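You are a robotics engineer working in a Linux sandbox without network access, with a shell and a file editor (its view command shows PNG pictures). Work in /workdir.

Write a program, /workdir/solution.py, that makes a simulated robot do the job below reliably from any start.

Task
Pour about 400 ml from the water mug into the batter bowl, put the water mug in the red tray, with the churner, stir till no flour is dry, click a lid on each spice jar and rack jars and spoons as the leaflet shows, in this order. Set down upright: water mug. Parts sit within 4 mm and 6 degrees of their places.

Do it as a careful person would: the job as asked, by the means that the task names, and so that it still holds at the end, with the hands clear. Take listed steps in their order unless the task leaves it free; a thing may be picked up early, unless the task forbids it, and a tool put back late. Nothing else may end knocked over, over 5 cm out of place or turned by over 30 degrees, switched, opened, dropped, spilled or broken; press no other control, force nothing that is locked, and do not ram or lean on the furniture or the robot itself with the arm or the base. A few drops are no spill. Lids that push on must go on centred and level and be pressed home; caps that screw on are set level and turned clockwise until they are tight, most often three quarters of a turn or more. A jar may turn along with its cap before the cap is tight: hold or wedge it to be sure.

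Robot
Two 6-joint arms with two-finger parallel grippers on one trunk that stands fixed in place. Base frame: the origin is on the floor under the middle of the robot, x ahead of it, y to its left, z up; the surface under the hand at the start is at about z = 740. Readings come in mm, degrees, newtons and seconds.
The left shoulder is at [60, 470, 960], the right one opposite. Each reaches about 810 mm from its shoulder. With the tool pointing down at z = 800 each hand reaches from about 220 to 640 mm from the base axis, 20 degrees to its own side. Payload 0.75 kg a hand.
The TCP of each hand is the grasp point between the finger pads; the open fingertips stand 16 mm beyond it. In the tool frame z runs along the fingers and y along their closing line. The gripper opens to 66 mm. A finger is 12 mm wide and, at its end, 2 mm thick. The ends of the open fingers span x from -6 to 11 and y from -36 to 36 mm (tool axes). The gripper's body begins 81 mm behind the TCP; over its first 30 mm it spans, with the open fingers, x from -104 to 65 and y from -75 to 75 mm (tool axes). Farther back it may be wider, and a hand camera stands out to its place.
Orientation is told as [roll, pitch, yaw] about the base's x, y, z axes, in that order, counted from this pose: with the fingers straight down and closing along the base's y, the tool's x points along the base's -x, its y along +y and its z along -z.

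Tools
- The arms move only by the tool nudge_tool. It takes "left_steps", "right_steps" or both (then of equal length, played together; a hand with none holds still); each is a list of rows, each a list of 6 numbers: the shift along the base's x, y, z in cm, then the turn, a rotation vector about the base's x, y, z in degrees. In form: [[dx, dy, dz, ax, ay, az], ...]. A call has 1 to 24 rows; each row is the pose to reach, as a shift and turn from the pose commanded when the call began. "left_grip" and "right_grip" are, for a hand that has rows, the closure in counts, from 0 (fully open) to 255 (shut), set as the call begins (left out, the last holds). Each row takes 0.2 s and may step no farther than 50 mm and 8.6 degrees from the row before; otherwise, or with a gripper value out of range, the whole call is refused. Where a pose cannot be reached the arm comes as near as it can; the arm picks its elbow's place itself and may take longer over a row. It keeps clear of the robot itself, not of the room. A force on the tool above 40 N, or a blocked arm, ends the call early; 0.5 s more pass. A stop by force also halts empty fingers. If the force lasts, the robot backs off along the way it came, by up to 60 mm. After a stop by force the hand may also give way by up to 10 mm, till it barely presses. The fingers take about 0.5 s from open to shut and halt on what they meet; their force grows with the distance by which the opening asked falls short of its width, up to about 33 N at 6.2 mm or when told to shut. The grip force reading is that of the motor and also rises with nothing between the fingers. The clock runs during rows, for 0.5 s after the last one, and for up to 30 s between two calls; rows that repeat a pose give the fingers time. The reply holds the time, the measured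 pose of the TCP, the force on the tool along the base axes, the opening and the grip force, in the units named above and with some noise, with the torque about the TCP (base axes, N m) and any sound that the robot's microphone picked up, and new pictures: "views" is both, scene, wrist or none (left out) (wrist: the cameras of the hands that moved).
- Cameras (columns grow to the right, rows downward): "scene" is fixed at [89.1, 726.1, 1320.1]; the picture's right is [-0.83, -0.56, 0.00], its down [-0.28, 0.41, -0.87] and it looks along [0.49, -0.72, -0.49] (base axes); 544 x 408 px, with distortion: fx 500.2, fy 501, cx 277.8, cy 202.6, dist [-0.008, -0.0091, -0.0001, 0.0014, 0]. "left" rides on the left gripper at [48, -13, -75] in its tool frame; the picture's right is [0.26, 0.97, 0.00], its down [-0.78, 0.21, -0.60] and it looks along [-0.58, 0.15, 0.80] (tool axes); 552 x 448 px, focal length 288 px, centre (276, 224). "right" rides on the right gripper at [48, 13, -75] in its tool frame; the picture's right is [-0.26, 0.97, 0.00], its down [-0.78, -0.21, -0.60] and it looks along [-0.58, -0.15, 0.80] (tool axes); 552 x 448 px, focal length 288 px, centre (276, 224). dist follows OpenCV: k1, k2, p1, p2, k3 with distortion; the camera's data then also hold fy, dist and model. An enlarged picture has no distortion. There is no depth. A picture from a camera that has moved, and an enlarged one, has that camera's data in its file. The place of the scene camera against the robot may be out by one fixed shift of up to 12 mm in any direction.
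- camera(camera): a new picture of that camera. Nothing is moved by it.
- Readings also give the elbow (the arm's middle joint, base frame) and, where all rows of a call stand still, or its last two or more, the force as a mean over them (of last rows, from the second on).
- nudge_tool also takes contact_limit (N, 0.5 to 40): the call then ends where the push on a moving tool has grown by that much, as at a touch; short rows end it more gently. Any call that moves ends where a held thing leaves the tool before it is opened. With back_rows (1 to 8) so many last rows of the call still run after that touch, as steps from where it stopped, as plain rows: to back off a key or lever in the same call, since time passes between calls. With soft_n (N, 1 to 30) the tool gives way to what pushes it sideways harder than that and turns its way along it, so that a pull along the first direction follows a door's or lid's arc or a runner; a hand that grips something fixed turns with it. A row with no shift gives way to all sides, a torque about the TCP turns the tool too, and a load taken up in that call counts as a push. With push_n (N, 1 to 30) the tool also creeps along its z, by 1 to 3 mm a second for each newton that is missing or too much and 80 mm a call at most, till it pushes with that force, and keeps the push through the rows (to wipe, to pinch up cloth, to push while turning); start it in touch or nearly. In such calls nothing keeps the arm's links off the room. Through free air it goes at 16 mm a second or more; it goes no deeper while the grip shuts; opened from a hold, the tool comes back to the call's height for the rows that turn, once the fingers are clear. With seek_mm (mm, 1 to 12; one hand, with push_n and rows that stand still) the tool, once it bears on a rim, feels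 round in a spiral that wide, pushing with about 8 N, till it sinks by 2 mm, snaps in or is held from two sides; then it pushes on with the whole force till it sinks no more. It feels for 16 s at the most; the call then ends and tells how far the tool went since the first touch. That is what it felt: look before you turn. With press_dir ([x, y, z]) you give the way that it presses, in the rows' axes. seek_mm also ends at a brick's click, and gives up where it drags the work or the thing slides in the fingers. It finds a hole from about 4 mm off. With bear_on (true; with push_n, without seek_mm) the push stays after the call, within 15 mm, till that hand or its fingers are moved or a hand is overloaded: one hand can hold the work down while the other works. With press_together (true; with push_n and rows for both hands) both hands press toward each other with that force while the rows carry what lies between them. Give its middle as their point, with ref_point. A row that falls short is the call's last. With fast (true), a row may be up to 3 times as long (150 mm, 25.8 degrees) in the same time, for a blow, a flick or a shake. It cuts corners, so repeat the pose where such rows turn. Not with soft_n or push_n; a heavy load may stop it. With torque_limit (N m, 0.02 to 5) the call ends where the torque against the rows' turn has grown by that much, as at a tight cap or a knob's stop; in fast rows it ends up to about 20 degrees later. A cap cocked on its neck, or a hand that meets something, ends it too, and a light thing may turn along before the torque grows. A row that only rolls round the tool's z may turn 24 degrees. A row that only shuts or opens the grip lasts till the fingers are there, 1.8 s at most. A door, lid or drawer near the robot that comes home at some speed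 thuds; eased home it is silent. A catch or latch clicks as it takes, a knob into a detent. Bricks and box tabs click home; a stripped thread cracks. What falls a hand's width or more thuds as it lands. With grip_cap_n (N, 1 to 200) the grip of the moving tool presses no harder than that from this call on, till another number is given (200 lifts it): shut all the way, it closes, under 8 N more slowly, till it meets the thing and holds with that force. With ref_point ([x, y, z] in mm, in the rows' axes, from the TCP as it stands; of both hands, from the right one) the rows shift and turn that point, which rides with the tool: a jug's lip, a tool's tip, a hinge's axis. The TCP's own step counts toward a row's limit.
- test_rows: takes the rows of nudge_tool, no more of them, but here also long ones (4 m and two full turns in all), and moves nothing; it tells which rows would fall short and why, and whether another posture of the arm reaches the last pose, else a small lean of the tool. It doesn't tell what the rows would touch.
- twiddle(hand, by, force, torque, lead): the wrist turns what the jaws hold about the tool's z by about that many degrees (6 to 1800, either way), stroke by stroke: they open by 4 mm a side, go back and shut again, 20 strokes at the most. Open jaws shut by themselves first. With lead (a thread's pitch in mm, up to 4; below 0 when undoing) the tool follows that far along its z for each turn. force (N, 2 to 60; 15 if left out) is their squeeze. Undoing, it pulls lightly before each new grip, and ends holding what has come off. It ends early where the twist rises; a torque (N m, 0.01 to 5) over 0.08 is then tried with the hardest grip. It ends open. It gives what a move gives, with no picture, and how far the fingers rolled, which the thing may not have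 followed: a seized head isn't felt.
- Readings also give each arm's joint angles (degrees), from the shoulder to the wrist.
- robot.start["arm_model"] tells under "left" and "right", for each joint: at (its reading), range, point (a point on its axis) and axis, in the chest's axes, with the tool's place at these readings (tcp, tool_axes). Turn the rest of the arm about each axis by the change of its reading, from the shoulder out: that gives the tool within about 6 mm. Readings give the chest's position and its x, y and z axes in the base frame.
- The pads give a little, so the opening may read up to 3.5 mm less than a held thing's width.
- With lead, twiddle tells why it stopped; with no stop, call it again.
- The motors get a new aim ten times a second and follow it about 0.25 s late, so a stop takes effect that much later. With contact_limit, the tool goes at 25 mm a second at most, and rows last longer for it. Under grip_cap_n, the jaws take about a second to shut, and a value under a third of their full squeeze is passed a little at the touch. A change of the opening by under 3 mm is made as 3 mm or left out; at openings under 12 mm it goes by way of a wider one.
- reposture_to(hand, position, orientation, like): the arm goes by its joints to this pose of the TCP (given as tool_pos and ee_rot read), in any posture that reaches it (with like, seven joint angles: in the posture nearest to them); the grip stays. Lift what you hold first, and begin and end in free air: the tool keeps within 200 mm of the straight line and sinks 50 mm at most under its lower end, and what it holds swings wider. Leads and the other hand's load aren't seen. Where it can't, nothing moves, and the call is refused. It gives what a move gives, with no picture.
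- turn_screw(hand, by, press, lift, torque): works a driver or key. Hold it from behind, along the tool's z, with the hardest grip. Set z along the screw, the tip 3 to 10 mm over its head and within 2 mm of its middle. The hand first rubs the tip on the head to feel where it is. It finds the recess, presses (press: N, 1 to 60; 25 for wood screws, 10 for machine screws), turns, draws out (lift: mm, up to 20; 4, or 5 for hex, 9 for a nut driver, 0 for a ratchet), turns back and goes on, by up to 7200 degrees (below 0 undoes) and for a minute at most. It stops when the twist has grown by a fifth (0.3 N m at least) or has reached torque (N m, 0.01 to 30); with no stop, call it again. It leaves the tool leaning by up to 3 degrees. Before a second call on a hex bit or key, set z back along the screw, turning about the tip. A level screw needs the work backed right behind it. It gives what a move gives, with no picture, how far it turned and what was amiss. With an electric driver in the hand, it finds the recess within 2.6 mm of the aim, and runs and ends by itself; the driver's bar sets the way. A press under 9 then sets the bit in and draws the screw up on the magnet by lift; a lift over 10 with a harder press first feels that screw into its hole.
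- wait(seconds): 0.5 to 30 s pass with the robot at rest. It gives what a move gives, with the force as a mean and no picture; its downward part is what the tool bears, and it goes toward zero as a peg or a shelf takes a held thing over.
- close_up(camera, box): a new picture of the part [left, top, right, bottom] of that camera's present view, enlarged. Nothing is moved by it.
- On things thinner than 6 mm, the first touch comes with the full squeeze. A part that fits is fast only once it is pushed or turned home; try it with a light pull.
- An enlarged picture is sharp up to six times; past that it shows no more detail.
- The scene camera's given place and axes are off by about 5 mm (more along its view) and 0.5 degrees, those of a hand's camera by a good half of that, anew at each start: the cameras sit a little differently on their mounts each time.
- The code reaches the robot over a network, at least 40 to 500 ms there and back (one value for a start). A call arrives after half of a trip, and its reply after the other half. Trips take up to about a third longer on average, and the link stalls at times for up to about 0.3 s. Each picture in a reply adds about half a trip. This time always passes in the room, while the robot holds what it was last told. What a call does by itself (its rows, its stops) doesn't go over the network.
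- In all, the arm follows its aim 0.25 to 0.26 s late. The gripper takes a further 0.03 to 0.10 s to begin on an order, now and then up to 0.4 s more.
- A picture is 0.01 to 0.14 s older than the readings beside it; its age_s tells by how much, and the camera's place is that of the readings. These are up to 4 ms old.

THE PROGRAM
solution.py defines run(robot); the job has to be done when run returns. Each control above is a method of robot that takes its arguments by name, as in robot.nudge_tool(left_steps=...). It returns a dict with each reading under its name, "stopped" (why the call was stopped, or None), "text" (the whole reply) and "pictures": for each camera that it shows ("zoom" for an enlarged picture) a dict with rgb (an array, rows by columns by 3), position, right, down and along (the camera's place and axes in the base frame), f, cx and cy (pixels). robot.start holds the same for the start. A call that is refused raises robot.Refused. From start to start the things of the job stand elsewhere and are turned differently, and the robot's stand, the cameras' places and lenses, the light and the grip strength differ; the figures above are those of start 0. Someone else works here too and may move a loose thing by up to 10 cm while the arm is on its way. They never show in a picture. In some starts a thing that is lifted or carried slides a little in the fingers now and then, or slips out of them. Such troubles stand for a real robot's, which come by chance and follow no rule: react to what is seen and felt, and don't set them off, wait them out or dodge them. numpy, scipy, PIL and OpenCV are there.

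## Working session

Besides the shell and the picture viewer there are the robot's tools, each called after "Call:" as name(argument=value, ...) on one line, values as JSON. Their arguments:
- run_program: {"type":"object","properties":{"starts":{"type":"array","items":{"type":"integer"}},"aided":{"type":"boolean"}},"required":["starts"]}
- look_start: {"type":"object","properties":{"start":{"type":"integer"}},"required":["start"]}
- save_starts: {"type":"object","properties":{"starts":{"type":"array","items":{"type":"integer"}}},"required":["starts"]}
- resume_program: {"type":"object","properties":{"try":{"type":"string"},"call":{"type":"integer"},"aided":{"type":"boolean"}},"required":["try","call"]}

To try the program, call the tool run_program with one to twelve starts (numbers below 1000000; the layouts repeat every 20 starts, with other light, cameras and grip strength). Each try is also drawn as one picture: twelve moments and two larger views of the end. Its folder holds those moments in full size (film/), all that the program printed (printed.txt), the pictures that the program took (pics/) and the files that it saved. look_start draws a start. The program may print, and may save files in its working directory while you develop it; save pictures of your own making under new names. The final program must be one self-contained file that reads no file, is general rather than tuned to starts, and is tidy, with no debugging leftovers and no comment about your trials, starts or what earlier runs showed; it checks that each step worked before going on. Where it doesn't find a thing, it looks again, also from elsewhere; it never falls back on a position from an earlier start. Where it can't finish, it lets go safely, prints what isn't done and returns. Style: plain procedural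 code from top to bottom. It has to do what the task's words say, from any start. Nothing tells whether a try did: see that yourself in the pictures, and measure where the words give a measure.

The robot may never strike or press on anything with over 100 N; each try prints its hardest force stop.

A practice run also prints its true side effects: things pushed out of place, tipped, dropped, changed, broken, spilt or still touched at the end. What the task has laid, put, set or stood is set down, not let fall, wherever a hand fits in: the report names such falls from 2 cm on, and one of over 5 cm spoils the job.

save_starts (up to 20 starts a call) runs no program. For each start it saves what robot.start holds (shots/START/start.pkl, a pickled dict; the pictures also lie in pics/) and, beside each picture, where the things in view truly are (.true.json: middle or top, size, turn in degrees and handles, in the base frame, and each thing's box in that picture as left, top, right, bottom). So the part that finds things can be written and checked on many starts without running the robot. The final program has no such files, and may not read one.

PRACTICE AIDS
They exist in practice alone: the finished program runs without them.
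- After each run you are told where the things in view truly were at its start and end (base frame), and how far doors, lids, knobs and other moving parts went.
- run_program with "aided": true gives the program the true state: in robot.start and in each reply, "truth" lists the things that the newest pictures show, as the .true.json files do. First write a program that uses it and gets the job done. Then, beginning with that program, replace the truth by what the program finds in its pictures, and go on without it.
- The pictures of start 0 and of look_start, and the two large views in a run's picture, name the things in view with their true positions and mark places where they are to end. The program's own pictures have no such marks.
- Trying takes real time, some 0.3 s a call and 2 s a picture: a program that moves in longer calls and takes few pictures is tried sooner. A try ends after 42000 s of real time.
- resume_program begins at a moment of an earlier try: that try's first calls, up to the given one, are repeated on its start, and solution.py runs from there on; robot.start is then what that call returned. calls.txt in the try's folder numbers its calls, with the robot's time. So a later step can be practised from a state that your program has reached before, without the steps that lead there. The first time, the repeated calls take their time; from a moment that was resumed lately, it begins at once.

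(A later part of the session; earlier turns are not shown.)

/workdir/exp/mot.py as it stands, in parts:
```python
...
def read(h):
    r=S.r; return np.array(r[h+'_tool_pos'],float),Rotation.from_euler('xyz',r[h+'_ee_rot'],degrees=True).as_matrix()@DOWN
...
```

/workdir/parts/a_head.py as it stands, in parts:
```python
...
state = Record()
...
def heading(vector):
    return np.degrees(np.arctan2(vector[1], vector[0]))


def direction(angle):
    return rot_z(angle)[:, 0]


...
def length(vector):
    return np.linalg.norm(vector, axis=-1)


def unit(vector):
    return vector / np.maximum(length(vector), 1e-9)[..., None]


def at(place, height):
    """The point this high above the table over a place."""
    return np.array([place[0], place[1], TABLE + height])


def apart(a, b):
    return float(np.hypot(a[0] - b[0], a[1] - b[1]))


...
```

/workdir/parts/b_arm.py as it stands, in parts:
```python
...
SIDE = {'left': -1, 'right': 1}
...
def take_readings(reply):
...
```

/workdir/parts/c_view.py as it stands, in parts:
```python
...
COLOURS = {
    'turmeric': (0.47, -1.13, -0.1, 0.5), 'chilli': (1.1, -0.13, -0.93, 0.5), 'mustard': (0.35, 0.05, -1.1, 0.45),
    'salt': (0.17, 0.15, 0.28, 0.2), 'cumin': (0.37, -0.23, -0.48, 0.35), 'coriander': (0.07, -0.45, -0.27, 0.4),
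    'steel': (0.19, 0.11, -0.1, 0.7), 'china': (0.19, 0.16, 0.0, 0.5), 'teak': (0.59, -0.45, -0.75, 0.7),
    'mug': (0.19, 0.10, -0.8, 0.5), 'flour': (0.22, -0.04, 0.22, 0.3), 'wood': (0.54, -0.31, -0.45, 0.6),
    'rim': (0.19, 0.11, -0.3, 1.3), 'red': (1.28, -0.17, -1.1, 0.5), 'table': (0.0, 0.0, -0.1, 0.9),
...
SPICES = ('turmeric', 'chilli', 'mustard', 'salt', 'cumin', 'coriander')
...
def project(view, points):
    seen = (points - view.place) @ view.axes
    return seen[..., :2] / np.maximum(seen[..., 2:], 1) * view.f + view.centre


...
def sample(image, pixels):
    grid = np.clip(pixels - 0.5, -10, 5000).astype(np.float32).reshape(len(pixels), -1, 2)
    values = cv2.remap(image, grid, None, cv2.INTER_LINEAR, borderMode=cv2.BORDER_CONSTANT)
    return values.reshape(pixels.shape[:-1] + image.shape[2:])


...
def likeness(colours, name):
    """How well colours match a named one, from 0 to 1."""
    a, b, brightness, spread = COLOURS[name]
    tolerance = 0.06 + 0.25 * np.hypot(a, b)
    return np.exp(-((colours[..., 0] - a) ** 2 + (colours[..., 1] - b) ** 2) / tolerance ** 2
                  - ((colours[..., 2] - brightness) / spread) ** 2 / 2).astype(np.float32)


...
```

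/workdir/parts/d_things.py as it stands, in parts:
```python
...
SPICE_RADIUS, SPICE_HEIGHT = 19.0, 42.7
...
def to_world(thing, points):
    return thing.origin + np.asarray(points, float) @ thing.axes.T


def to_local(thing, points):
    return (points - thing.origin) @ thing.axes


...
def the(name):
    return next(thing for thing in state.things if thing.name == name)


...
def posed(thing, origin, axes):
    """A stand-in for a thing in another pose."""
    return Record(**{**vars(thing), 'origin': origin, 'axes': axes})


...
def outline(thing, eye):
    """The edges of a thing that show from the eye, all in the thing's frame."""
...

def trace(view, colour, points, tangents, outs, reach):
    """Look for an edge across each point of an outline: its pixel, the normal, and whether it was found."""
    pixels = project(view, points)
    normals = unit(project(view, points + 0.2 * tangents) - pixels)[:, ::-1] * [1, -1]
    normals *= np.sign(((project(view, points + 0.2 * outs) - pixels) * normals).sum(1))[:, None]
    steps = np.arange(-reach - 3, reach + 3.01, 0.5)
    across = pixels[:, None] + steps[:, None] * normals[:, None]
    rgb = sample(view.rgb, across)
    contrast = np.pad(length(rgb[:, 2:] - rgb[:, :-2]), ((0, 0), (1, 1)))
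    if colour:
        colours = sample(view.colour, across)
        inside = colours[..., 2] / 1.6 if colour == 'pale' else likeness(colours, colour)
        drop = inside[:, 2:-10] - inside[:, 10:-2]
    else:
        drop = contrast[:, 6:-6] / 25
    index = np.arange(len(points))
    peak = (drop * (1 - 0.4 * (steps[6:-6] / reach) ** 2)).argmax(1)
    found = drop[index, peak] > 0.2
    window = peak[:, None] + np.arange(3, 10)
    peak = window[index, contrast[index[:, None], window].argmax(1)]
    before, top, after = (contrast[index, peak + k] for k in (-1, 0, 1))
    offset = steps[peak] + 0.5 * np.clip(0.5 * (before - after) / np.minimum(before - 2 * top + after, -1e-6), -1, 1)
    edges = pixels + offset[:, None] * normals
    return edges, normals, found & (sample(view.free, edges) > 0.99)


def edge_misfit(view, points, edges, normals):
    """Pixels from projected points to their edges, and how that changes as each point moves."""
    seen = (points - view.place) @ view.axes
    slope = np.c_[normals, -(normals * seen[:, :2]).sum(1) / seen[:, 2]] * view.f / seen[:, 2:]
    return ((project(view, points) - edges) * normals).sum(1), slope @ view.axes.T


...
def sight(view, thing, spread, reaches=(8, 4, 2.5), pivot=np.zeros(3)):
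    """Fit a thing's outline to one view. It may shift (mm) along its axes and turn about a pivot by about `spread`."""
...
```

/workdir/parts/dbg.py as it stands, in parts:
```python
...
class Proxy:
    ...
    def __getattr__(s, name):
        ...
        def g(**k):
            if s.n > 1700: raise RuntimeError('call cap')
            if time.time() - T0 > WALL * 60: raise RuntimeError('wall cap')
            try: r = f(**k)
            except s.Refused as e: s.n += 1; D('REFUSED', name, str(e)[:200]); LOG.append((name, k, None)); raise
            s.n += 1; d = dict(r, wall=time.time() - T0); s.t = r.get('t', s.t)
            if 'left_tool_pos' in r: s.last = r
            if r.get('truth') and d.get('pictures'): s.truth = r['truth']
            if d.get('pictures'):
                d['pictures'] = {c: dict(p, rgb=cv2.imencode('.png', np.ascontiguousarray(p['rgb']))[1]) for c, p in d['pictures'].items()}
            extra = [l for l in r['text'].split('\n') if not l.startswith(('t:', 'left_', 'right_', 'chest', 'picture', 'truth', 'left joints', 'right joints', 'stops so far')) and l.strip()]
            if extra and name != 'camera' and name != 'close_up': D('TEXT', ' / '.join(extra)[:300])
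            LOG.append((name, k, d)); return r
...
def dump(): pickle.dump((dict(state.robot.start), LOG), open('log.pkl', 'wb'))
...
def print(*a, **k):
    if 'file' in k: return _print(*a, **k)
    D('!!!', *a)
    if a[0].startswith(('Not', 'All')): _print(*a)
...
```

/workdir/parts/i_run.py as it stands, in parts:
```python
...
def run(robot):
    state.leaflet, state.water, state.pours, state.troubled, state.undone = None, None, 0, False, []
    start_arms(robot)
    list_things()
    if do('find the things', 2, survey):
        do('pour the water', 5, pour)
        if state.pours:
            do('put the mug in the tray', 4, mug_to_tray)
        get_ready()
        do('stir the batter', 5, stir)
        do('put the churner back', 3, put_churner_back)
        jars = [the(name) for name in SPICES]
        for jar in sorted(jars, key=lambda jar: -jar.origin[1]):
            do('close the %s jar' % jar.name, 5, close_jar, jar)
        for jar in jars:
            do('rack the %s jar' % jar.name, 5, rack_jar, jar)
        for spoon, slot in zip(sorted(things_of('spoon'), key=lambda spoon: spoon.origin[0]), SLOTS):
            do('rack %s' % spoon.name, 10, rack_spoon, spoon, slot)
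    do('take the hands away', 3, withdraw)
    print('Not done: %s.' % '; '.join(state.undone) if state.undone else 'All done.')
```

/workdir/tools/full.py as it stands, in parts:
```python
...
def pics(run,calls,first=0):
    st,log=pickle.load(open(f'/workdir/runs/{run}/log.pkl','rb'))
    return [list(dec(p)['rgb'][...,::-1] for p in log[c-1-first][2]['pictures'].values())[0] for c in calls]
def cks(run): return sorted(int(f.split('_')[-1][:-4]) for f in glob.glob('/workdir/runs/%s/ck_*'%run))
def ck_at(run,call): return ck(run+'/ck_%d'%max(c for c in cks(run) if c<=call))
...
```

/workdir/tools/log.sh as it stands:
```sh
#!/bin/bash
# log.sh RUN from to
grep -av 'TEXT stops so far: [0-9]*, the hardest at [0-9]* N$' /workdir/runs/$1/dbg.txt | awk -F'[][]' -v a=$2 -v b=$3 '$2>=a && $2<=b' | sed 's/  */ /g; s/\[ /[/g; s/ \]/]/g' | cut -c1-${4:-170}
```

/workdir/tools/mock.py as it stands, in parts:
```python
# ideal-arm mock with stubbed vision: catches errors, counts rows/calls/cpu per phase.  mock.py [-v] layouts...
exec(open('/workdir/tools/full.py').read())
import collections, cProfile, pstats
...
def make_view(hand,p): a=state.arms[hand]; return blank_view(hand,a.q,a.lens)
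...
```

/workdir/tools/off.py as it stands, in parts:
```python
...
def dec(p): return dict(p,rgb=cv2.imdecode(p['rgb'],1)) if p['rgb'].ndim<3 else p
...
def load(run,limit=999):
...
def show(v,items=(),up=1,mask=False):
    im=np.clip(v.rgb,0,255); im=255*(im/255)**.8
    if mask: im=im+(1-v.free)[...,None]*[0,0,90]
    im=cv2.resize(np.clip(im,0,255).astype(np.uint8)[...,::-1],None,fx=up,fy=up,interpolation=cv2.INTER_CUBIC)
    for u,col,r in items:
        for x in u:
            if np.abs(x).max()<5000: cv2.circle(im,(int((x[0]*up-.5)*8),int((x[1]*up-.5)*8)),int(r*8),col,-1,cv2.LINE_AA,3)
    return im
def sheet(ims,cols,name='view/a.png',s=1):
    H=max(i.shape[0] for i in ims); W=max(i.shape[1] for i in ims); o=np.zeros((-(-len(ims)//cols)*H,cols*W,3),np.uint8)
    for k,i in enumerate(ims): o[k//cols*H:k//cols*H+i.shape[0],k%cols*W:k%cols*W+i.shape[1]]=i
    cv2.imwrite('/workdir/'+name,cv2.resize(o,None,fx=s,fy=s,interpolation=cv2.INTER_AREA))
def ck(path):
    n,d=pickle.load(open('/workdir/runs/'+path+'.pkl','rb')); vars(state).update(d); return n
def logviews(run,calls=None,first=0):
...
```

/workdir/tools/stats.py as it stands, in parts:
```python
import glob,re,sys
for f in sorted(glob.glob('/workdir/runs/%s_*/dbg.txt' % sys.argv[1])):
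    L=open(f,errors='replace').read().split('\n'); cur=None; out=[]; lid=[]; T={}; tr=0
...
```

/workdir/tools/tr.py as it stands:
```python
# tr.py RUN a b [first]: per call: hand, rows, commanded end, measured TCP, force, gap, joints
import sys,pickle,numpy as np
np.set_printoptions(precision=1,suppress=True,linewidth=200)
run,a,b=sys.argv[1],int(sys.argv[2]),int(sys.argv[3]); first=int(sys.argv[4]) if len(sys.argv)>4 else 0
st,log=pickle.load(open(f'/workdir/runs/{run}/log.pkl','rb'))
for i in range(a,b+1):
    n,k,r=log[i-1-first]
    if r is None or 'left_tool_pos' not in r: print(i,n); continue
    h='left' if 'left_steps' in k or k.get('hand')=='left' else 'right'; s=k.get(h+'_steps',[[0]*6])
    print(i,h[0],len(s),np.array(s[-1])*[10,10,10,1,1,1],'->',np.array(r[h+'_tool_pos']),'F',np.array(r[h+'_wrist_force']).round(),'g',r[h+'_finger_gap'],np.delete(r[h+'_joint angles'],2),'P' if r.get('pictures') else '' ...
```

View /workdir/view/a.png

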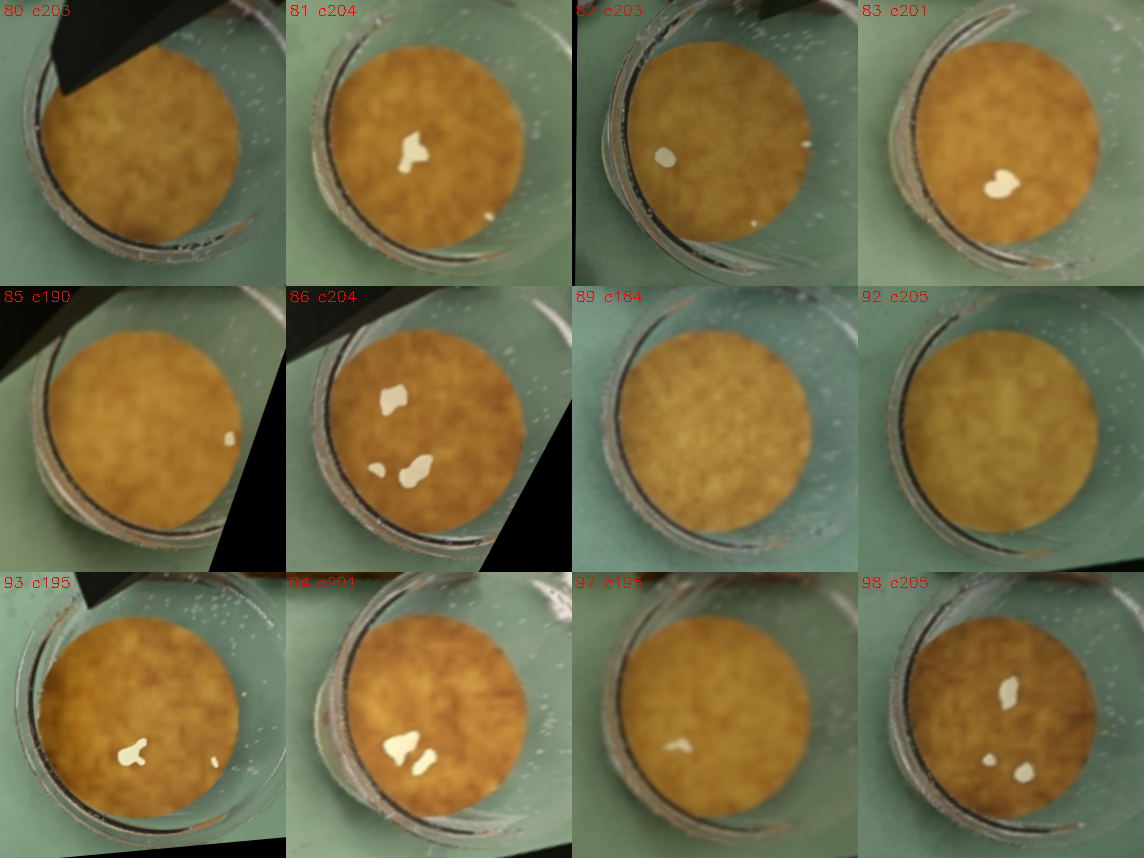

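```bash
cd /workdir; cat > /tmp/bw.py <<'E'
exec(open('/workdir/tools/full.py').read())
import re
ims=[]; Z={}
for run in sorted(glob.glob('/workdir/runs/030_*')):
    run=run.split('/')[-1]; ck(run+'/ck_%d'%cks(run)[-1]); b=the('bowl').origin
    T=open('/workdir/runs/%s/dbg.txt'%run,errors='replace').read()
    calls=[int(m) for m in re.findall(r'\[(\d+)\]   lumps',T)]; var=re.findall(r'VARIANT (\w)',T)[0]
    st,log=pickle.load(open(f'/workdir/runs/{run}/log.pkl','rb'))
    spots = np.stack(np.meshgrid(*[np.arange(-95, 95,.9)] * 2, [42]), -1)[:, :, 0]
    for i,(n,k,r) in enumerate(log):
        if r and 'left_tool_pos' in r: take_readings(r)
        if i+1 in calls:
            v=make_view(k['camera'],dec(r['pictures']['zoom']))
            im=np.clip(sample(v.rgb,project(v,b+spots)),0,255).astype(np.uint8)[...,::-1].copy(); cv2.putText(im,run[-3:]+var+' c%d s%d %s'%(i+1,np.degrees(np.arccos(unit(v.place-at(b,42))[2])),k['camera'][0]),(3,15),0,.5,(0,0,255),1); ims.append(im)
sheet(ims,6)
E
python /tmp/bw.py
```

```text
(no output)
```

View /workdir/view/a.png

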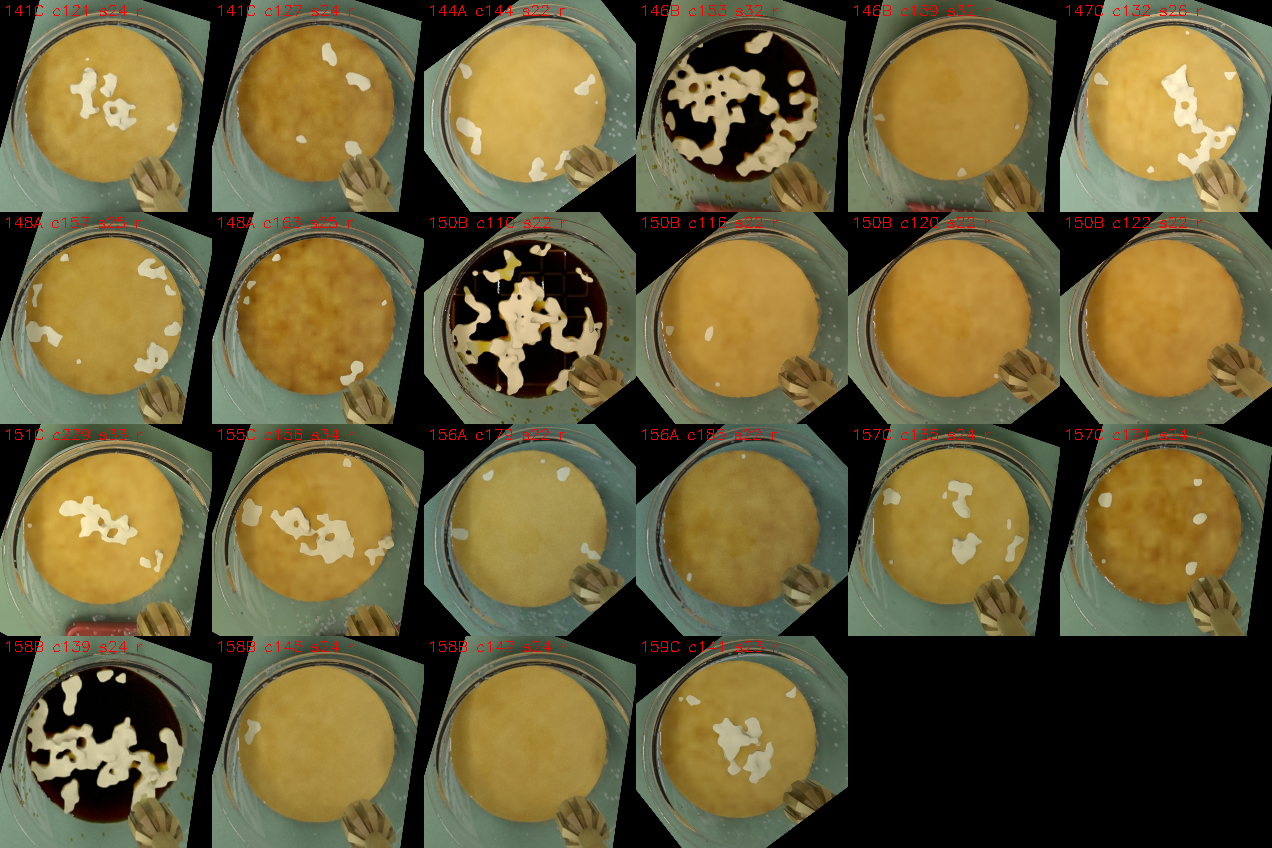

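```bash
cd /workdir; tools/log.sh 030_start151 108 119 200; echo; tools/log.sh 030_start156 131 139 200; echo; tools/log.sh 030_start157 124 131 200; echo; tools/log.sh 030_start148 98 112 200
```

```text
[110] lower (7, 3, -0.5) [0.4 1.5 13.4 0.2 -0.] -> [0.2 0.2 -0.4 -0.1 0.] [-5.2 0.7 3.8]
[112] sight spoon 2 match 1.00 shown 0.93 [-0.9 -1.1 0.2] [0. 0. -3.5] d 253.5
[112] seen True spoon 2 [580.8 -564.2] 166.1 jump 1.4 TRUE [583.0, -561.0, 758.0] yaw 166.0 tilt 1 z [739.0, 776.0]
[112] GRIP mustard r tilt20 sw0 c0.0 r622
[113] sight mustard match 0.33 shown 1.00 [2. 2.7 -1.] [-0. 0. -0.] d 161.2
[113] seen False mustard [657.4 -293.5] 0.3 jump 0.0 TRUE [655.0, -290.0, 769.0] yaw -102.0 tilt 0 z [740.0, 798.0]
[113] !!! While trying to draw the rack near: the mustard is not where it was.
[117] FIND 3 []
[117] GRIP mustard r tilt20 sw0 c0.0 r622
[118] sight mustard match 0.21 shown 1.00 [1.6 2.8 -0.5] [-0. 0. 0.8] d 160.9
[118] seen False mustard [656.8 -294.1] 2.9 jump 0.0 TRUE [655.0, -290.0, 769.0] yaw -102.0 tilt 0 z [740.0, 798.0]
[118] !!! While trying to draw the rack near: the mustard is not where it was.

[131] sight spoon 1 match 0.96 shown 0.61 [0. -0.4 0.6] [0. -0. -0.6] d 149.2
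[132] settle [1. 0.1 1.3] 0 [1. 0.1 1.3]
[136] FIND 3 []
[136] pushed spoon 1 [651.5 -549.7] -99.3 -> [634.2 -540.6] 173.8 TRUE [637.0, -536.0, 758.0] yaw 175.0 tilt 1 z [740.0, 776.0]
[136] ===== bring spoon 2 within reach sim 332.6 cpu 42.5 wall 37.2
[136] ===== bring the coriander jar near sim 332.6 cpu 43.4 wall 37.3
[136] ===== bring the cumin jar near sim 332.6 cpu 43.4 wall 37.3
[136] ===== bring the salt jar near sim 332.6 cpu 43.4 wall 37.3
[136] ===== bring the mustard jar near sim 332.6 cpu 43.4 wall 37.3
[136] ===== bring the chilli jar near sim 332.6 cpu 43.4 wall 37.3
[136] ===== bring the turmeric jar near sim 332.6 cpu 43.5 wall 37.3
[136] GRIP turmeric r tilt0 sw-30 c0.1 r361
[137] sight turmeric match 0.00 shown 1.00 [0. 0. 0.] [0. 0. 0.] d 166.8
[137] seen False turmeric [243.6 -159.1] -0.2 jump 0.0 TRUE [211.0, -107.0, 769.0] yaw 8.0 tilt 0 z [740.0, 798.0]
[137] !!! While trying to bring the turmeric jar near: the turmeric is not where it was.

[124] gap 40.6 off [3.1 -0.1 0.5] [-2.1 -1.1 2.5]
[124] PUT coriander r tilt10 sw0 c0.0 r439
[125] settle [-0.2 0. -1.8] 0 [-0.2 0. -1.8]
[128] lower (7, 3, -0.5) [-0.1 0. 11.2 -0.2 0.] -> [0.4 -0.3 -0.6 -0.1 0.] [-1.1 -2.9 1.6]
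[129] sight coriander match 0.67 shown 1.00 [1.5 -0.1 -0.3] [0. 0. 3.1] d 209.7
[129] seen True coriander [280.9 -88.8] 59.9 jump 1.1 TRUE [275.0, -85.0, 769.0] yaw 87.0 tilt 0 z [740.0, 798.0]
[129] ===== bring the cumin jar near sim 355.0 cpu 45.3 wall 37.3
[129] ===== bring the salt jar near sim 355.0 cpu 45.3 wall 37.3
[129] ===== bring the mustard jar near sim 355.0 cpu 45.3 wall 37.3
[129] ===== bring the chilli jar near sim 355.0 cpu 45.4 wall 37.3
[129] GRIP chilli r tilt20 sw0 c0.0 r638
[130] sight chilli match 0.00 shown 1.00 [0. 0. 0.] [0. 0. 0.] d 160.2
[130] seen False chilli [352.8 97.3] 6.1 jump 0.0 TRUE [345.0, 194.0, 769.0] yaw -167.0 tilt 0 z [740.0, 798.0]
[130] !!! While trying to bring the chilli jar near: the chilli is not where it was.

[101] FIND 3 []
[101] pushed rack [638.5 -172.5] -90.7 -> [629.6 -176.9] -90.9 TRUE [634.0, -179.0, 754.0] yaw -91.0 tilt 0 z [740.0, 768.0]
[101] ===== draw the rack near sim 269.4 cpu 39.9 wall 35.1
[101] ===== bring spoon 1 within reach sim 269.4 cpu 39.9 wall 35.1
[101] ===== bring spoon 2 within reach sim 269.4 cpu 40.2 wall 35.1
[101] ===== bring the coriander jar near sim 269.4 cpu 40.5 wall 35.2
[101] ===== bring the cumin jar near sim 269.4 cpu 40.6 wall 35.2
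[101] ===== bring the salt jar near sim 269.4 cpu 40.6 wall 35.2
[101] ===== bring the mustard jar near sim 269.4 cpu 40.6 wall 35.2
[101] GRIP mustard r tilt49 sw8 c0.6 r704
[102] sight mustard match 0.21 shown 1.00 [1.5 -3. 0.2] [0. 0. -0.] d 205.9
[102] seen False mustard [763.6 -497.3] 0.1 jump 0.0 TRUE [764.0, -499.0, 769.0] yaw 57.0 tilt 0 z [740.0, 798.0]
[103] TEXT stopped in row 3 (right hand): the force on the tool passed its limit at 40 N (the readings are from after the stop); the commanded pose is now the measured one
[103] !!! While trying to bring the mustard jar near: the right arm was stopped: stopped in row 3 (right hand): the force on the tool passed its limit at 40 N (the readings are from after the stop); t
[103] GRIP mustard r tilt49 sw8 c0.6 r704
[106] sight mustard match 0.58 shown 1.00 [9.4 0.9 0.2] [-0. 0. 0.4] d 197.9
[106] seen False mustard [763.6 -497.3] 0.1 jump 0.0 TRUE [764.0, -499.0, 769.0] yaw 57.0 tilt 0 z [740.0, 798.0]
[107] TEXT stopped in row 3 (right hand): the force on the tool passed its limit at 40 N (the readings are from after the stop); the commanded pose is now the measured one
[107] !!! While trying to bring the mustard jar near: the right arm was stopped: stopped in row 3 (right hand): the force on the tool passed its limit at 40 N (the readings are from after the stop); t
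[107] GRIP mustard r tilt49 sw8 c0.6 r704
[110] sight mustard match 0.79 shown 1.00 [-1.5 0.9 -0.4] [-0. -0. -0.3] d 204.6
[110] seen True mustard [762.2 -496.4] -0.5 jump 1.7 TRUE [764.0, -499.0, 769.0] yaw 57.0 tilt 0 z [740.0, 798.0]
[111] sight mustard match 0.33 shown 1.00 [-4. 0. -1.1] [0. 0. 0.] d 144.5
[112] settle [-1.1 0.4 -1.6] 0 [-1.1 0.4 -1.6]
```

```bash
cd /workdir; tools/log.sh 030_start156 138 152 160; cat > /tmp/mu.py <<'E'
exec(open('/workdir/tools/full.py').read())
ims=[]
for run,c,name in (('030_start151',113,'mustard'),('030_start151',118,'mustard'),('030_start151',167,'mustard'),('030_start148',102,'mustard'),('030_start148',106,'mustard'),('030_start148',110,'mustard'),('030_start156',144,'turmeric'),('030_start156',151,'turmeric')):
    ck_at(run,c); v=logviews(run,[c])[c]; t=the(name); f=sight(v,t,(8,8,1,0,0,5),(20,10,5,3))
    P=np.concatenate([p[1] for p in outline(t,to_local(f,v.place))]); px=project(v,to_world(f,P)); m=px.mean(0).astype(int)
    im=show(v,[(px,(255,0,0),1),(f.edges,(0,0,255),1.5)],up=2); x0,y0=np.clip(2*m-160,0,[1104-320,896-320]); ims.append(im[y0:y0+320,x0:x0+320])
    ring=lambda r:np.median(sample(v.colour,project(v,to_world(f,[np.r_[r*direction(a)[:2],SPICE_HEIGHT] for a in heading(to_local(f,v.place))+np.linspace(105,255,16)]))),0)
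    print(run,c,f.match,'in',ring(15),likeness(ring(15),name),'out',ring(23),likeness(ring(23),name),state.arms[v.hand].table_colour)
sheet(ims,4)
E
python /tmp/mu.py
```

```text
[141] FIND 3 []
[141] GRIP turmeric l tilt28 sw-64 c0.8 r598
[143] sight turmeric match 0.54 shown 1.00 [-0.1 -2. -0.3] [-0. 0. 2.7] d 200.7
[143] seen False turmeric [213.4 -108.8] -14.8 jump 0.0 TRUE [211.0, -107.0, 769.0] yaw 8.0 tilt 0 z [740.0, 798.0]
[144] sight turmeric match 0.58 shown 1.00 [-0.6 -0.8 -0.3] [-0. -0. 3.8] d 261.9
[144] seen False turmeric [213.4 -108.8] -14.8 jump 0.0 TRUE [211.0, -107.0, 769.0] yaw 8.0 tilt 0 z [740.0, 798.0]
[144] !!! While trying to bring the turmeric jar near: the turmeric is not where it was.
[148] FIND 3 []
[148] GRIP turmeric l tilt28 sw-63 c1.0 r599
[150] sight turmeric match 0.58 shown 1.00 [0.7 -1.4 -0.2] [-0. 0. 2.8] d 200.6
[150] seen False turmeric [212.3 -109.5] -0.3 jump 0.0 TRUE [211.0, -107.0, 769.0] yaw 8.0 tilt 0 z [740.0, 798.0]
[151] sight turmeric match 0.54 shown 1.00 [0.4 0.2 -0.1] [0. -0. 0.9] d 261.5
[151] seen False turmeric [212.3 -109.5] -0.3 jump 0.0 TRUE [211.0, -107.0, 769.0] yaw 8.0 tilt 0 z [740.0, 798.0]
[151] !!! While trying to bring the turmeric jar near: the turmeric is not where it was.
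[151] ===== stir the batter sim 384.3 cpu 48.3 wall 38.4
030_start151 113 0.25 in [ 0.41 -0.07 -1.66] 0.1897007 out [-0.01 -0.03 -0.18] 0.00022461987 [-0.2  -0.27  4.96]
030_start151 118 0.25 in [ 0.42 -0.07 -1.62] 0.20876777 out [-0.02 -0.04 -0.19] 0.00019098459 [-0.2  -0.27  4.86]
030_start151 167 0.16666666666666666 in [ 0.41 -0.08 -1.64] 0.20529039 out [-0.02 -0.04 -0.22] 0.00021758143 [-0.2  -0.27  4.89]
030_start148 102 0.20833333333333334 in [ 0.26  0.08 -0.94] 0.6327548 out [ 0.26  0.08 -1.05] 0.6907097 [-0.22 -0.18  5.  ]
030_start148 106 0.5833333333333334 in [ 0.43  0.05 -1.39] 0.6195024 out [-0.03 -0.05 -0.69] 0.0006138516 [-0.23 -0.18  4.89]
030_start148 110 0.7916666666666666 in [ 0.41  0.1  -1.21] 0.74421465 out [-0.   -0.02 -0.36] 0.00071627647 [-0.23 -0.18  4.94]
030_start156 144 0.0 in [-0.03 -0.07 -0.39] 2.978103e-05 out [-0.05 -0.16 -0.69] 5.9585574e-05 [-0.14 -0.28  5.14]
030_start156 151 0.5416666666666666 in [ 0.57 -1.59 -0.51] 0.13514216 out [ 0.38 -0.69 -1.18] 0.021194601 [-0.14 -0.28  5.05]
```

View /workdir/view/a.png

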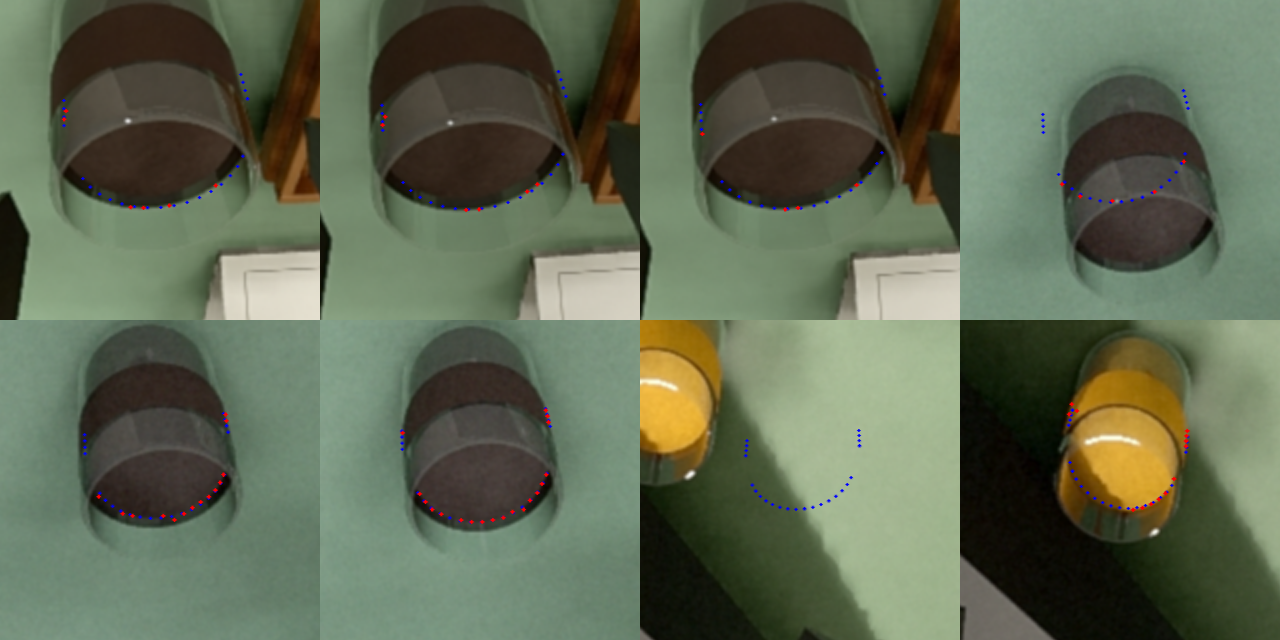

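```bash
cd /workdir; python tools/tr.py 030_start148 100 112 | cut -c1-230; cat > /tmp/js.py <<'E'
exec(open('/workdir/tools/full.py').read())
import re
# cache all close looks at open jars: view + posed thing
out=[]
for d in sorted(glob.glob('/workdir/runs/%s_*'%sys.argv[1])):
    run=d.split('/')[-1]; T=open(d+'/dbg.txt',errors='replace').read()
    L=[(int(c),ok,n,np.array(p.split(),float)) for c,ok,n,p in re.findall(r'\[(\d+)\]   seen (\w+) (turmeric|chilli|mustard|salt|cumin|coriander) \[([^\]]*)\]',T)]
    st,log=pickle.load(open(d+'/log.pkl','rb')); C=cks(run)
    for c,ok,n,p in L:
        ck(run+'/ck_%d'%max(k for k in C if k<c)); state.lidded=None; t=the(n)
        if t.kind!='jar' or 'close the %s'%n in T[:T.index('[%d]   seen'%c)] and 'bear' in T[T.index('close the %s'%n):T.index('[%d]   seen'%c)]: continue
        r=log[c-1][2]
        if not r or not r.get('pictures'): continue
        h=list(r['pictures'])[0]
        if h not in SIDE: continue
        take_readings(r); v=make_view(h,dec(r['pictures'][h])); t=posed(t,at(p,0),np.eye(3))
        m=project(v,at(p,35)).astype(int); x0,y0=np.clip(m-110,0,[552-220,448-220]); s=np.s_[y0:y0+220,x0:x0+220]
        v.rgb,v.colour,v.free=v.rgb[s].copy(),v.colour[s].copy(),v.free[s].copy(); v.centre=v.centre-[x0,y0]; v.past_fingers=None
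        out.append((run,c,ok,v,t))
pickle.dump(out,open('/tmp/js_%s.pkl'%sys.argv[1],'wb')); print(len(out))
E
(python /tmp/js.py 029 & python /tmp/js.py 030; python /tmp/js.py 028; wait)
```

```text
100 r 8 [ -7.8  58.7   4.5  13.5  17.7 -62.5] -> [ 552.9 -218.7 1016. ] F [-11.  -5.  -4.] g 66.0 [27.6 34.8 47.6 -1.5 87.3  2.6] P 
101 r 8 [-41.6  42.7  -2.2  24.7  -2.  -61.4] -> [ 513.3 -173.9 1003.5] F [9. 5. 2.] g 66.0 [34.3 21.7 73.8 -3.7 62.1 75.5] P 
102 r 9 [ 221.9 -329.8 -144.3  -26.7   -5.5   37.9] -> [ 731.1 -506.   868.3] F [-12.   0.   1.] g 66.0 [-3.7 66.  19.2  2.1 72.8 -6.9] P 
103 r 3 [-21.7   1.9  70.   -0.2  -1.5   0.3] -> [ 710.2 -504.5  830.4] F [ 3.  0. -1.] g 66.0 [-3.6 64.1 28.9  2.  70.9 -7.3] P STOP
104 r 5 [-11.9   0.8  69.3  -0.2  -2.4   0. ] -> [ 700.6 -504.2  890.1] F [17. -2. -1.] g 66.0 [-3.6 55.1 35.4  2.  71.6 -7.2]  
105 r 1 [0 0 0 0 0 0] -> [ 694.9 -503.8  876.8] F [8. 0. 2.] g 66.0 [-3.6 55.3 37.3  2.  71.2 -7.2]  
106 r 3 [ 37.5   3.6 -15.   -0.1  -6.1  -0.1] -> [ 729.3 -500.9  856.9] F [-8.  0.  0.] g 66.0 [-3.2 65.2 22.7  1.9 70.7 -6.7] P 
107 r 3 [-23.2  -5.3  70.2  -0.1  -1.1   0. ] -> [ 709.2 -504.3  842.4] F [11. -1.  0.] g 66.0 [-3.6 61.4 32.   2.1 69.5 -7.1] P STOP
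108 r 4 [ 1.8 -0.7 59.5 -0.2 -1.3 -0.3] -> [ 713.1 -504.7  900.1] F [ 2. -1. -1.] g 66.0 [-3.6 65.9 12.3  1.8 83.7 -6.6]  
109 r 1 [0 0 0 0 0 0] -> [ 706.8 -504.   876. ] F [16. -1. -1.] g 66.0 [-3.6 62.4 23.4  1.8 78.3 -6.7]  
110 r 3 [ 23.9   4.5 -28.2  -0.1  -5.1   0.2] -> [ 731.3 -501.   866.8] F [-12.   0.   1.] g 66.0 [-3.2 63.8 23.8  1.9 69.8 -6.6] P 
111 r 7 [ -0.1   1.2 -57.5   2.5 -26.8   1.4] -> [ 728.5 -499.7  808.3] F [-6.  1.  3.] g 53.0 [ -4.6  50.5  73.4  45.9   9.9 -51.2] P 
112 r 4 [ 29.8   2.8 -21.7  -0.   -0.4  -0.1] -> [ 758.1 -496.4  785.4] F [-8.  2.  3.] g 53.0 [ -4.1  58.9  61.1  32.1  12.5 -36.7]  
58
139
152
```

```bash
cd /workdir; cat > /tmp/js2.py <<'E'
exec(open('/workdir/tools/full.py').read())
import collections
J=[x for r in ('028','029','030') for x in pickle.load(open('/tmp/js_%s.pkl'%r,'rb'))]
ck('030_start151/ck_25'); state.things=[]
def m(v,t):
    fits=[sight(v,t,(8,8,1,0,0,5),r) for r in ((6,4,3),(20,10,5,3))]; fits=[f for f in fits if f]
    return max(fits,key=lambda f:f.match) if fits else None
if len(sys.argv)>1: exec(open(sys.argv[1]).read())
C=collections.defaultdict(list); M=collections.defaultdict(list); R={}
for run,c,ok,v,t in J:
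    f=m(v,t)
    if not f: continue
    R[run,c]=(f.match,f.origin,t.name)
    if f.match<.66: print(run,c,ok,t.name,'%.2f'%f.match,'d%d'%length(v.place-t.origin),end=' | ')
    if f.match>.15:
        C[t.name].append(np.median(sample(v.colour,project(v,to_world(f,[np.r_[15*direction(a)[:2],SPICE_HEIGHT] for a in heading(to_local(f,v.place))+np.linspace(105,255,16)]))),0)); M[t.name].append(f.match)
print()
for n in SPICES: print(n,len(C[n]),COLOURS[n],np.percentile(C[n],[2,50,98],axis=0).T.round(2).tolist(),'match',np.percentile(M[n],[2,10,50]))
if len(sys.argv)==1: pickle.dump(R,open('/tmp/js_ref.pkl','wb'))
else:
    O=pickle.load(open('/tmp/js_ref.pkl','rb')); d=[apart(R[k][1],O[k][1]) for k in R if k in O and O[k][0]>.7]; print('shift',np.percentile(d,[50,90,99,100]))
E
python /tmp/js2.py
```

```text
028_start105 174 False cumin 0.10 d226 | 028_start105 176 False cumin 0.00 d226 | 028_start109 32 False chilli 0.00 d156 | 028_start111 64 False mustard 0.00 d161 | 029_start115 72 False salt 0.00 d163 | 029_start117 94 False chilli 0.12 d157 | 029_start124 47 False turmeric 0.00 d164 | 029_start128 40 False salt 0.00 d167 | 029_start128 148 False salt 0.27 d229 | 029_start128 149 False salt 0.23 d290 | 029_start128 164 False salt 0.00 d228 | 029_start128 165 False salt 0.00 d290 | 029_start128 178 False salt 0.00 d229 | 029_start128 179 False salt 0.00 d288 | 029_start128 193 False salt 0.00 d230 | 029_start128 194 False salt 0.00 d291 | 029_start128 217 True chilli 0.60 d231 | 030_start144 121 True turmeric 0.62 d207 | 030_start148 102 False mustard 0.25 d205 | 030_start151 113 False mustard 0.33 d161 | 030_start151 118 False mustard 0.29 d160 | 030_start151 123 False mustard 0.42 d160 | 030_start151 128 False mustard 0.38 d160 | 030_start151 133 False mustard 0.46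 d160 | 030_start151 138 False mustard 0.33 d161 | 030_start151 167 False mustard 0.42 d162 | 030_start151 172 False mustard 0.38 d161 | 030_start151 177 False mustard 0.46 d161 | 030_start156 137 False turmeric 0.00 d166 | 030_start156 143 False turmeric 0.54 d200 | 030_start156 144 False turmeric 0.58 d261 | 030_start156 150 False turmeric 0.62 d200 | 030_start156 151 False turmeric 0.58 d261 | 030_start157 130 False chilli 0.00 d160 | 
turmeric 61 (0.47, -1.13, -0.1, 0.5) [[0.45, 0.51, 0.58], [-1.6, -1.24, -1.02], [-0.45, -0.06, 0.11]] match [0.58 0.67 0.71]
chilli 58 (1.1, -0.13, -0.93, 0.5) [[1.04, 1.17, 1.43], [-0.36, -0.13, -0.06], [-1.34, -0.92, -0.77]] match [0.67 0.67 0.93]
mustard 51 (0.35, 0.05, -1.1, 0.45) [[0.34, 0.44, 0.51], [-0.07, 0.07, 0.12], [-1.58, -1.23, -0.95]] match [0.29 0.38 0.83]
salt 53 (0.17, 0.15, 0.28, 0.2) [[0.17, 0.19, 0.23], [0.12, 0.16, 0.19], [-0.12, 0.27, 0.37]] match [0.28 0.67 0.88]
cumin 51 (0.37, -0.23, -0.48, 0.35) [[0.35, 0.38, 0.43], [-0.3, -0.22, -0.18], [-0.67, -0.45, -0.34]] match [0.67 0.75 0.97]
coriander 59 (0.07, -0.45, -0.27, 0.4) [[0.05, 0.08, 0.1], [-0.57, -0.46, -0.37], [-0.39, -0.17, -0.02]] match [0.67 0.67 0.92]
```

```bash
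cd /workdir; cat > /tmp/v1.py <<'E'
src=open('/workdir/parts/d_things.py').read(); a=src.index('def trace'); b=src.index('def edge_misfit')
exec(src[a:b].replace("        drop = inside[:, 2:-10]","        if colour in SPICES:\n            inside /= np.clip(np.median(inside.max(1)), 0.2, 1)\n        drop = inside[:, 2:-10]"))
E
cat > /tmp/v2.py <<'E'
src=open('/workdir/parts/d_things.py').read(); a=src.index('def trace'); b=src.index('def edge_misfit')
exec(src[a:b].replace("        drop = inside[:, 2:-10]","        if colour in SPICES:\n            inside /= np.clip(inside.max(1, keepdims=True), 0.25, 1)\n        drop = inside[:, 2:-10]"))
E
python /tmp/js2.py /tmp/v1.py > /tmp/o1 & python /tmp/js2.py /tmp/v2.py > /tmp/o2; wait; sed 's/_start//g' /tmp/o1 /tmp/o2 | sed 's/(.*\]\] //'
```

```text
028105 174 False cumin 0.10 d226 | 028105 176 False cumin 0.00 d226 | 028109 32 False chilli 0.12 d156 | 028111 64 False mustard 0.00 d161 | 029115 72 False salt 0.00 d163 | 029117 94 False chilli 0.17 d157 | 029124 47 False turmeric 0.00 d164 | 029128 40 False salt 0.00 d167 | 029128 148 False salt 0.53 d229 | 029128 149 False salt 0.43 d290 | 029128 164 False salt 0.33 d228 | 029128 165 False salt 0.33 d290 | 029128 178 False salt 0.13 d229 | 029128 179 False salt 0.37 d288 | 029128 193 False salt 0.20 d230 | 029128 194 False salt 0.31 d291 | 029128 217 True chilli 0.60 d231 | 030144 121 True turmeric 0.62 d207 | 030148 102 False mustard 0.33 d205 | 030148 106 False mustard 0.62 d197 | 030151 113 False mustard 0.50 d161 | 030151 118 False mustard 0.58 d160 | 030151 123 False mustard 0.50 d160 | 030151 128 False mustard 0.62 d160 | 030151 133 False mustard 0.54 d160 | 030151 138 False mustard 0.50 d161 | 030151 167 False mustard 0.54 d162 | 030151 172 False mustard 0.58 d161 | 030151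 177 False mustard 0.42 d161 | 030156 137 False turmeric 0.00 d166 | 030156 143 False turmeric 0.62 d200 | 030156 144 False turmeric 0.58 d261 | 030156 150 False turmeric 0.58 d200 | 030156 151 False turmeric 0.58 d261 | 030157 130 False chilli 0.00 d160 | 
turmeric 61 match [0.58 0.67 0.75]
chilli 59 match [0.61 0.7  0.96]
mustard 51 match [0.42 0.54 0.83]
salt 58 match [0.31 0.5  0.88]
cumin 51 match [0.71 0.79 0.97]
coriander 59 match [0.67 0.74 0.96]
shift [0.   0.08 0.22 1.62]
028105 174 False cumin 0.10 d226 | 028105 176 False cumin 0.00 d226 | 028109 32 False chilli 0.00 d156 | 028111 64 False mustard 0.00 d161 | 029115 72 False salt 0.00 d163 | 029117 94 False chilli 0.17 d157 | 029124 47 False turmeric 0.00 d164 | 029128 40 False salt 0.00 d167 | 029128 148 False salt 0.53 d229 | 029128 149 False salt 0.40 d290 | 029128 164 False salt 0.13 d228 | 029128 165 False salt 0.27 d290 | 029128 178 False salt 0.10 d229 | 029128 179 False salt 0.33 d288 | 029128 193 False salt 0.10 d230 | 029128 194 False salt 0.23 d291 | 029128 217 True chilli 0.60 d231 | 030144 121 True turmeric 0.62 d207 | 030148 102 False mustard 0.38 d205 | 030148 106 False mustard 0.62 d197 | 030151 113 False mustard 0.50 d161 | 030151 118 False mustard 0.58 d160 | 030151 123 False mustard 0.54 d160 | 030151 128 False mustard 0.54 d160 | 030151 133 False mustard 0.54 d160 | 030151 138 False mustard 0.50 d161 | 030151 167 False mustard 0.54 d162 | 030151 172 False mustard 0.50 d161 | 030151 177 False mustard 0.50 d161 | 030156 137 False turmeric 0.00 d166 | 030156 143 False turmeric 0.62 d200 | 030156 144 False turmeric 0.62 d261 | 030156 150 False turmeric 0.62 d200 | 030156 151 False turmeric 0.58 d261 | 030157 130 False chilli 0.00 d160 | 
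turmeric 61 match [0.62 0.67 0.75]
chilli 59 match [0.61 0.7  0.97]
mustard 51 match [0.5  0.54 0.83]
salt 56 match [0.27 0.68 0.88]
cumin 51 match [0.71 0.79 0.97]
coriander 59 match [0.67 0.71 0.97]
shift [0.   0.08 0.42 1.56]
```

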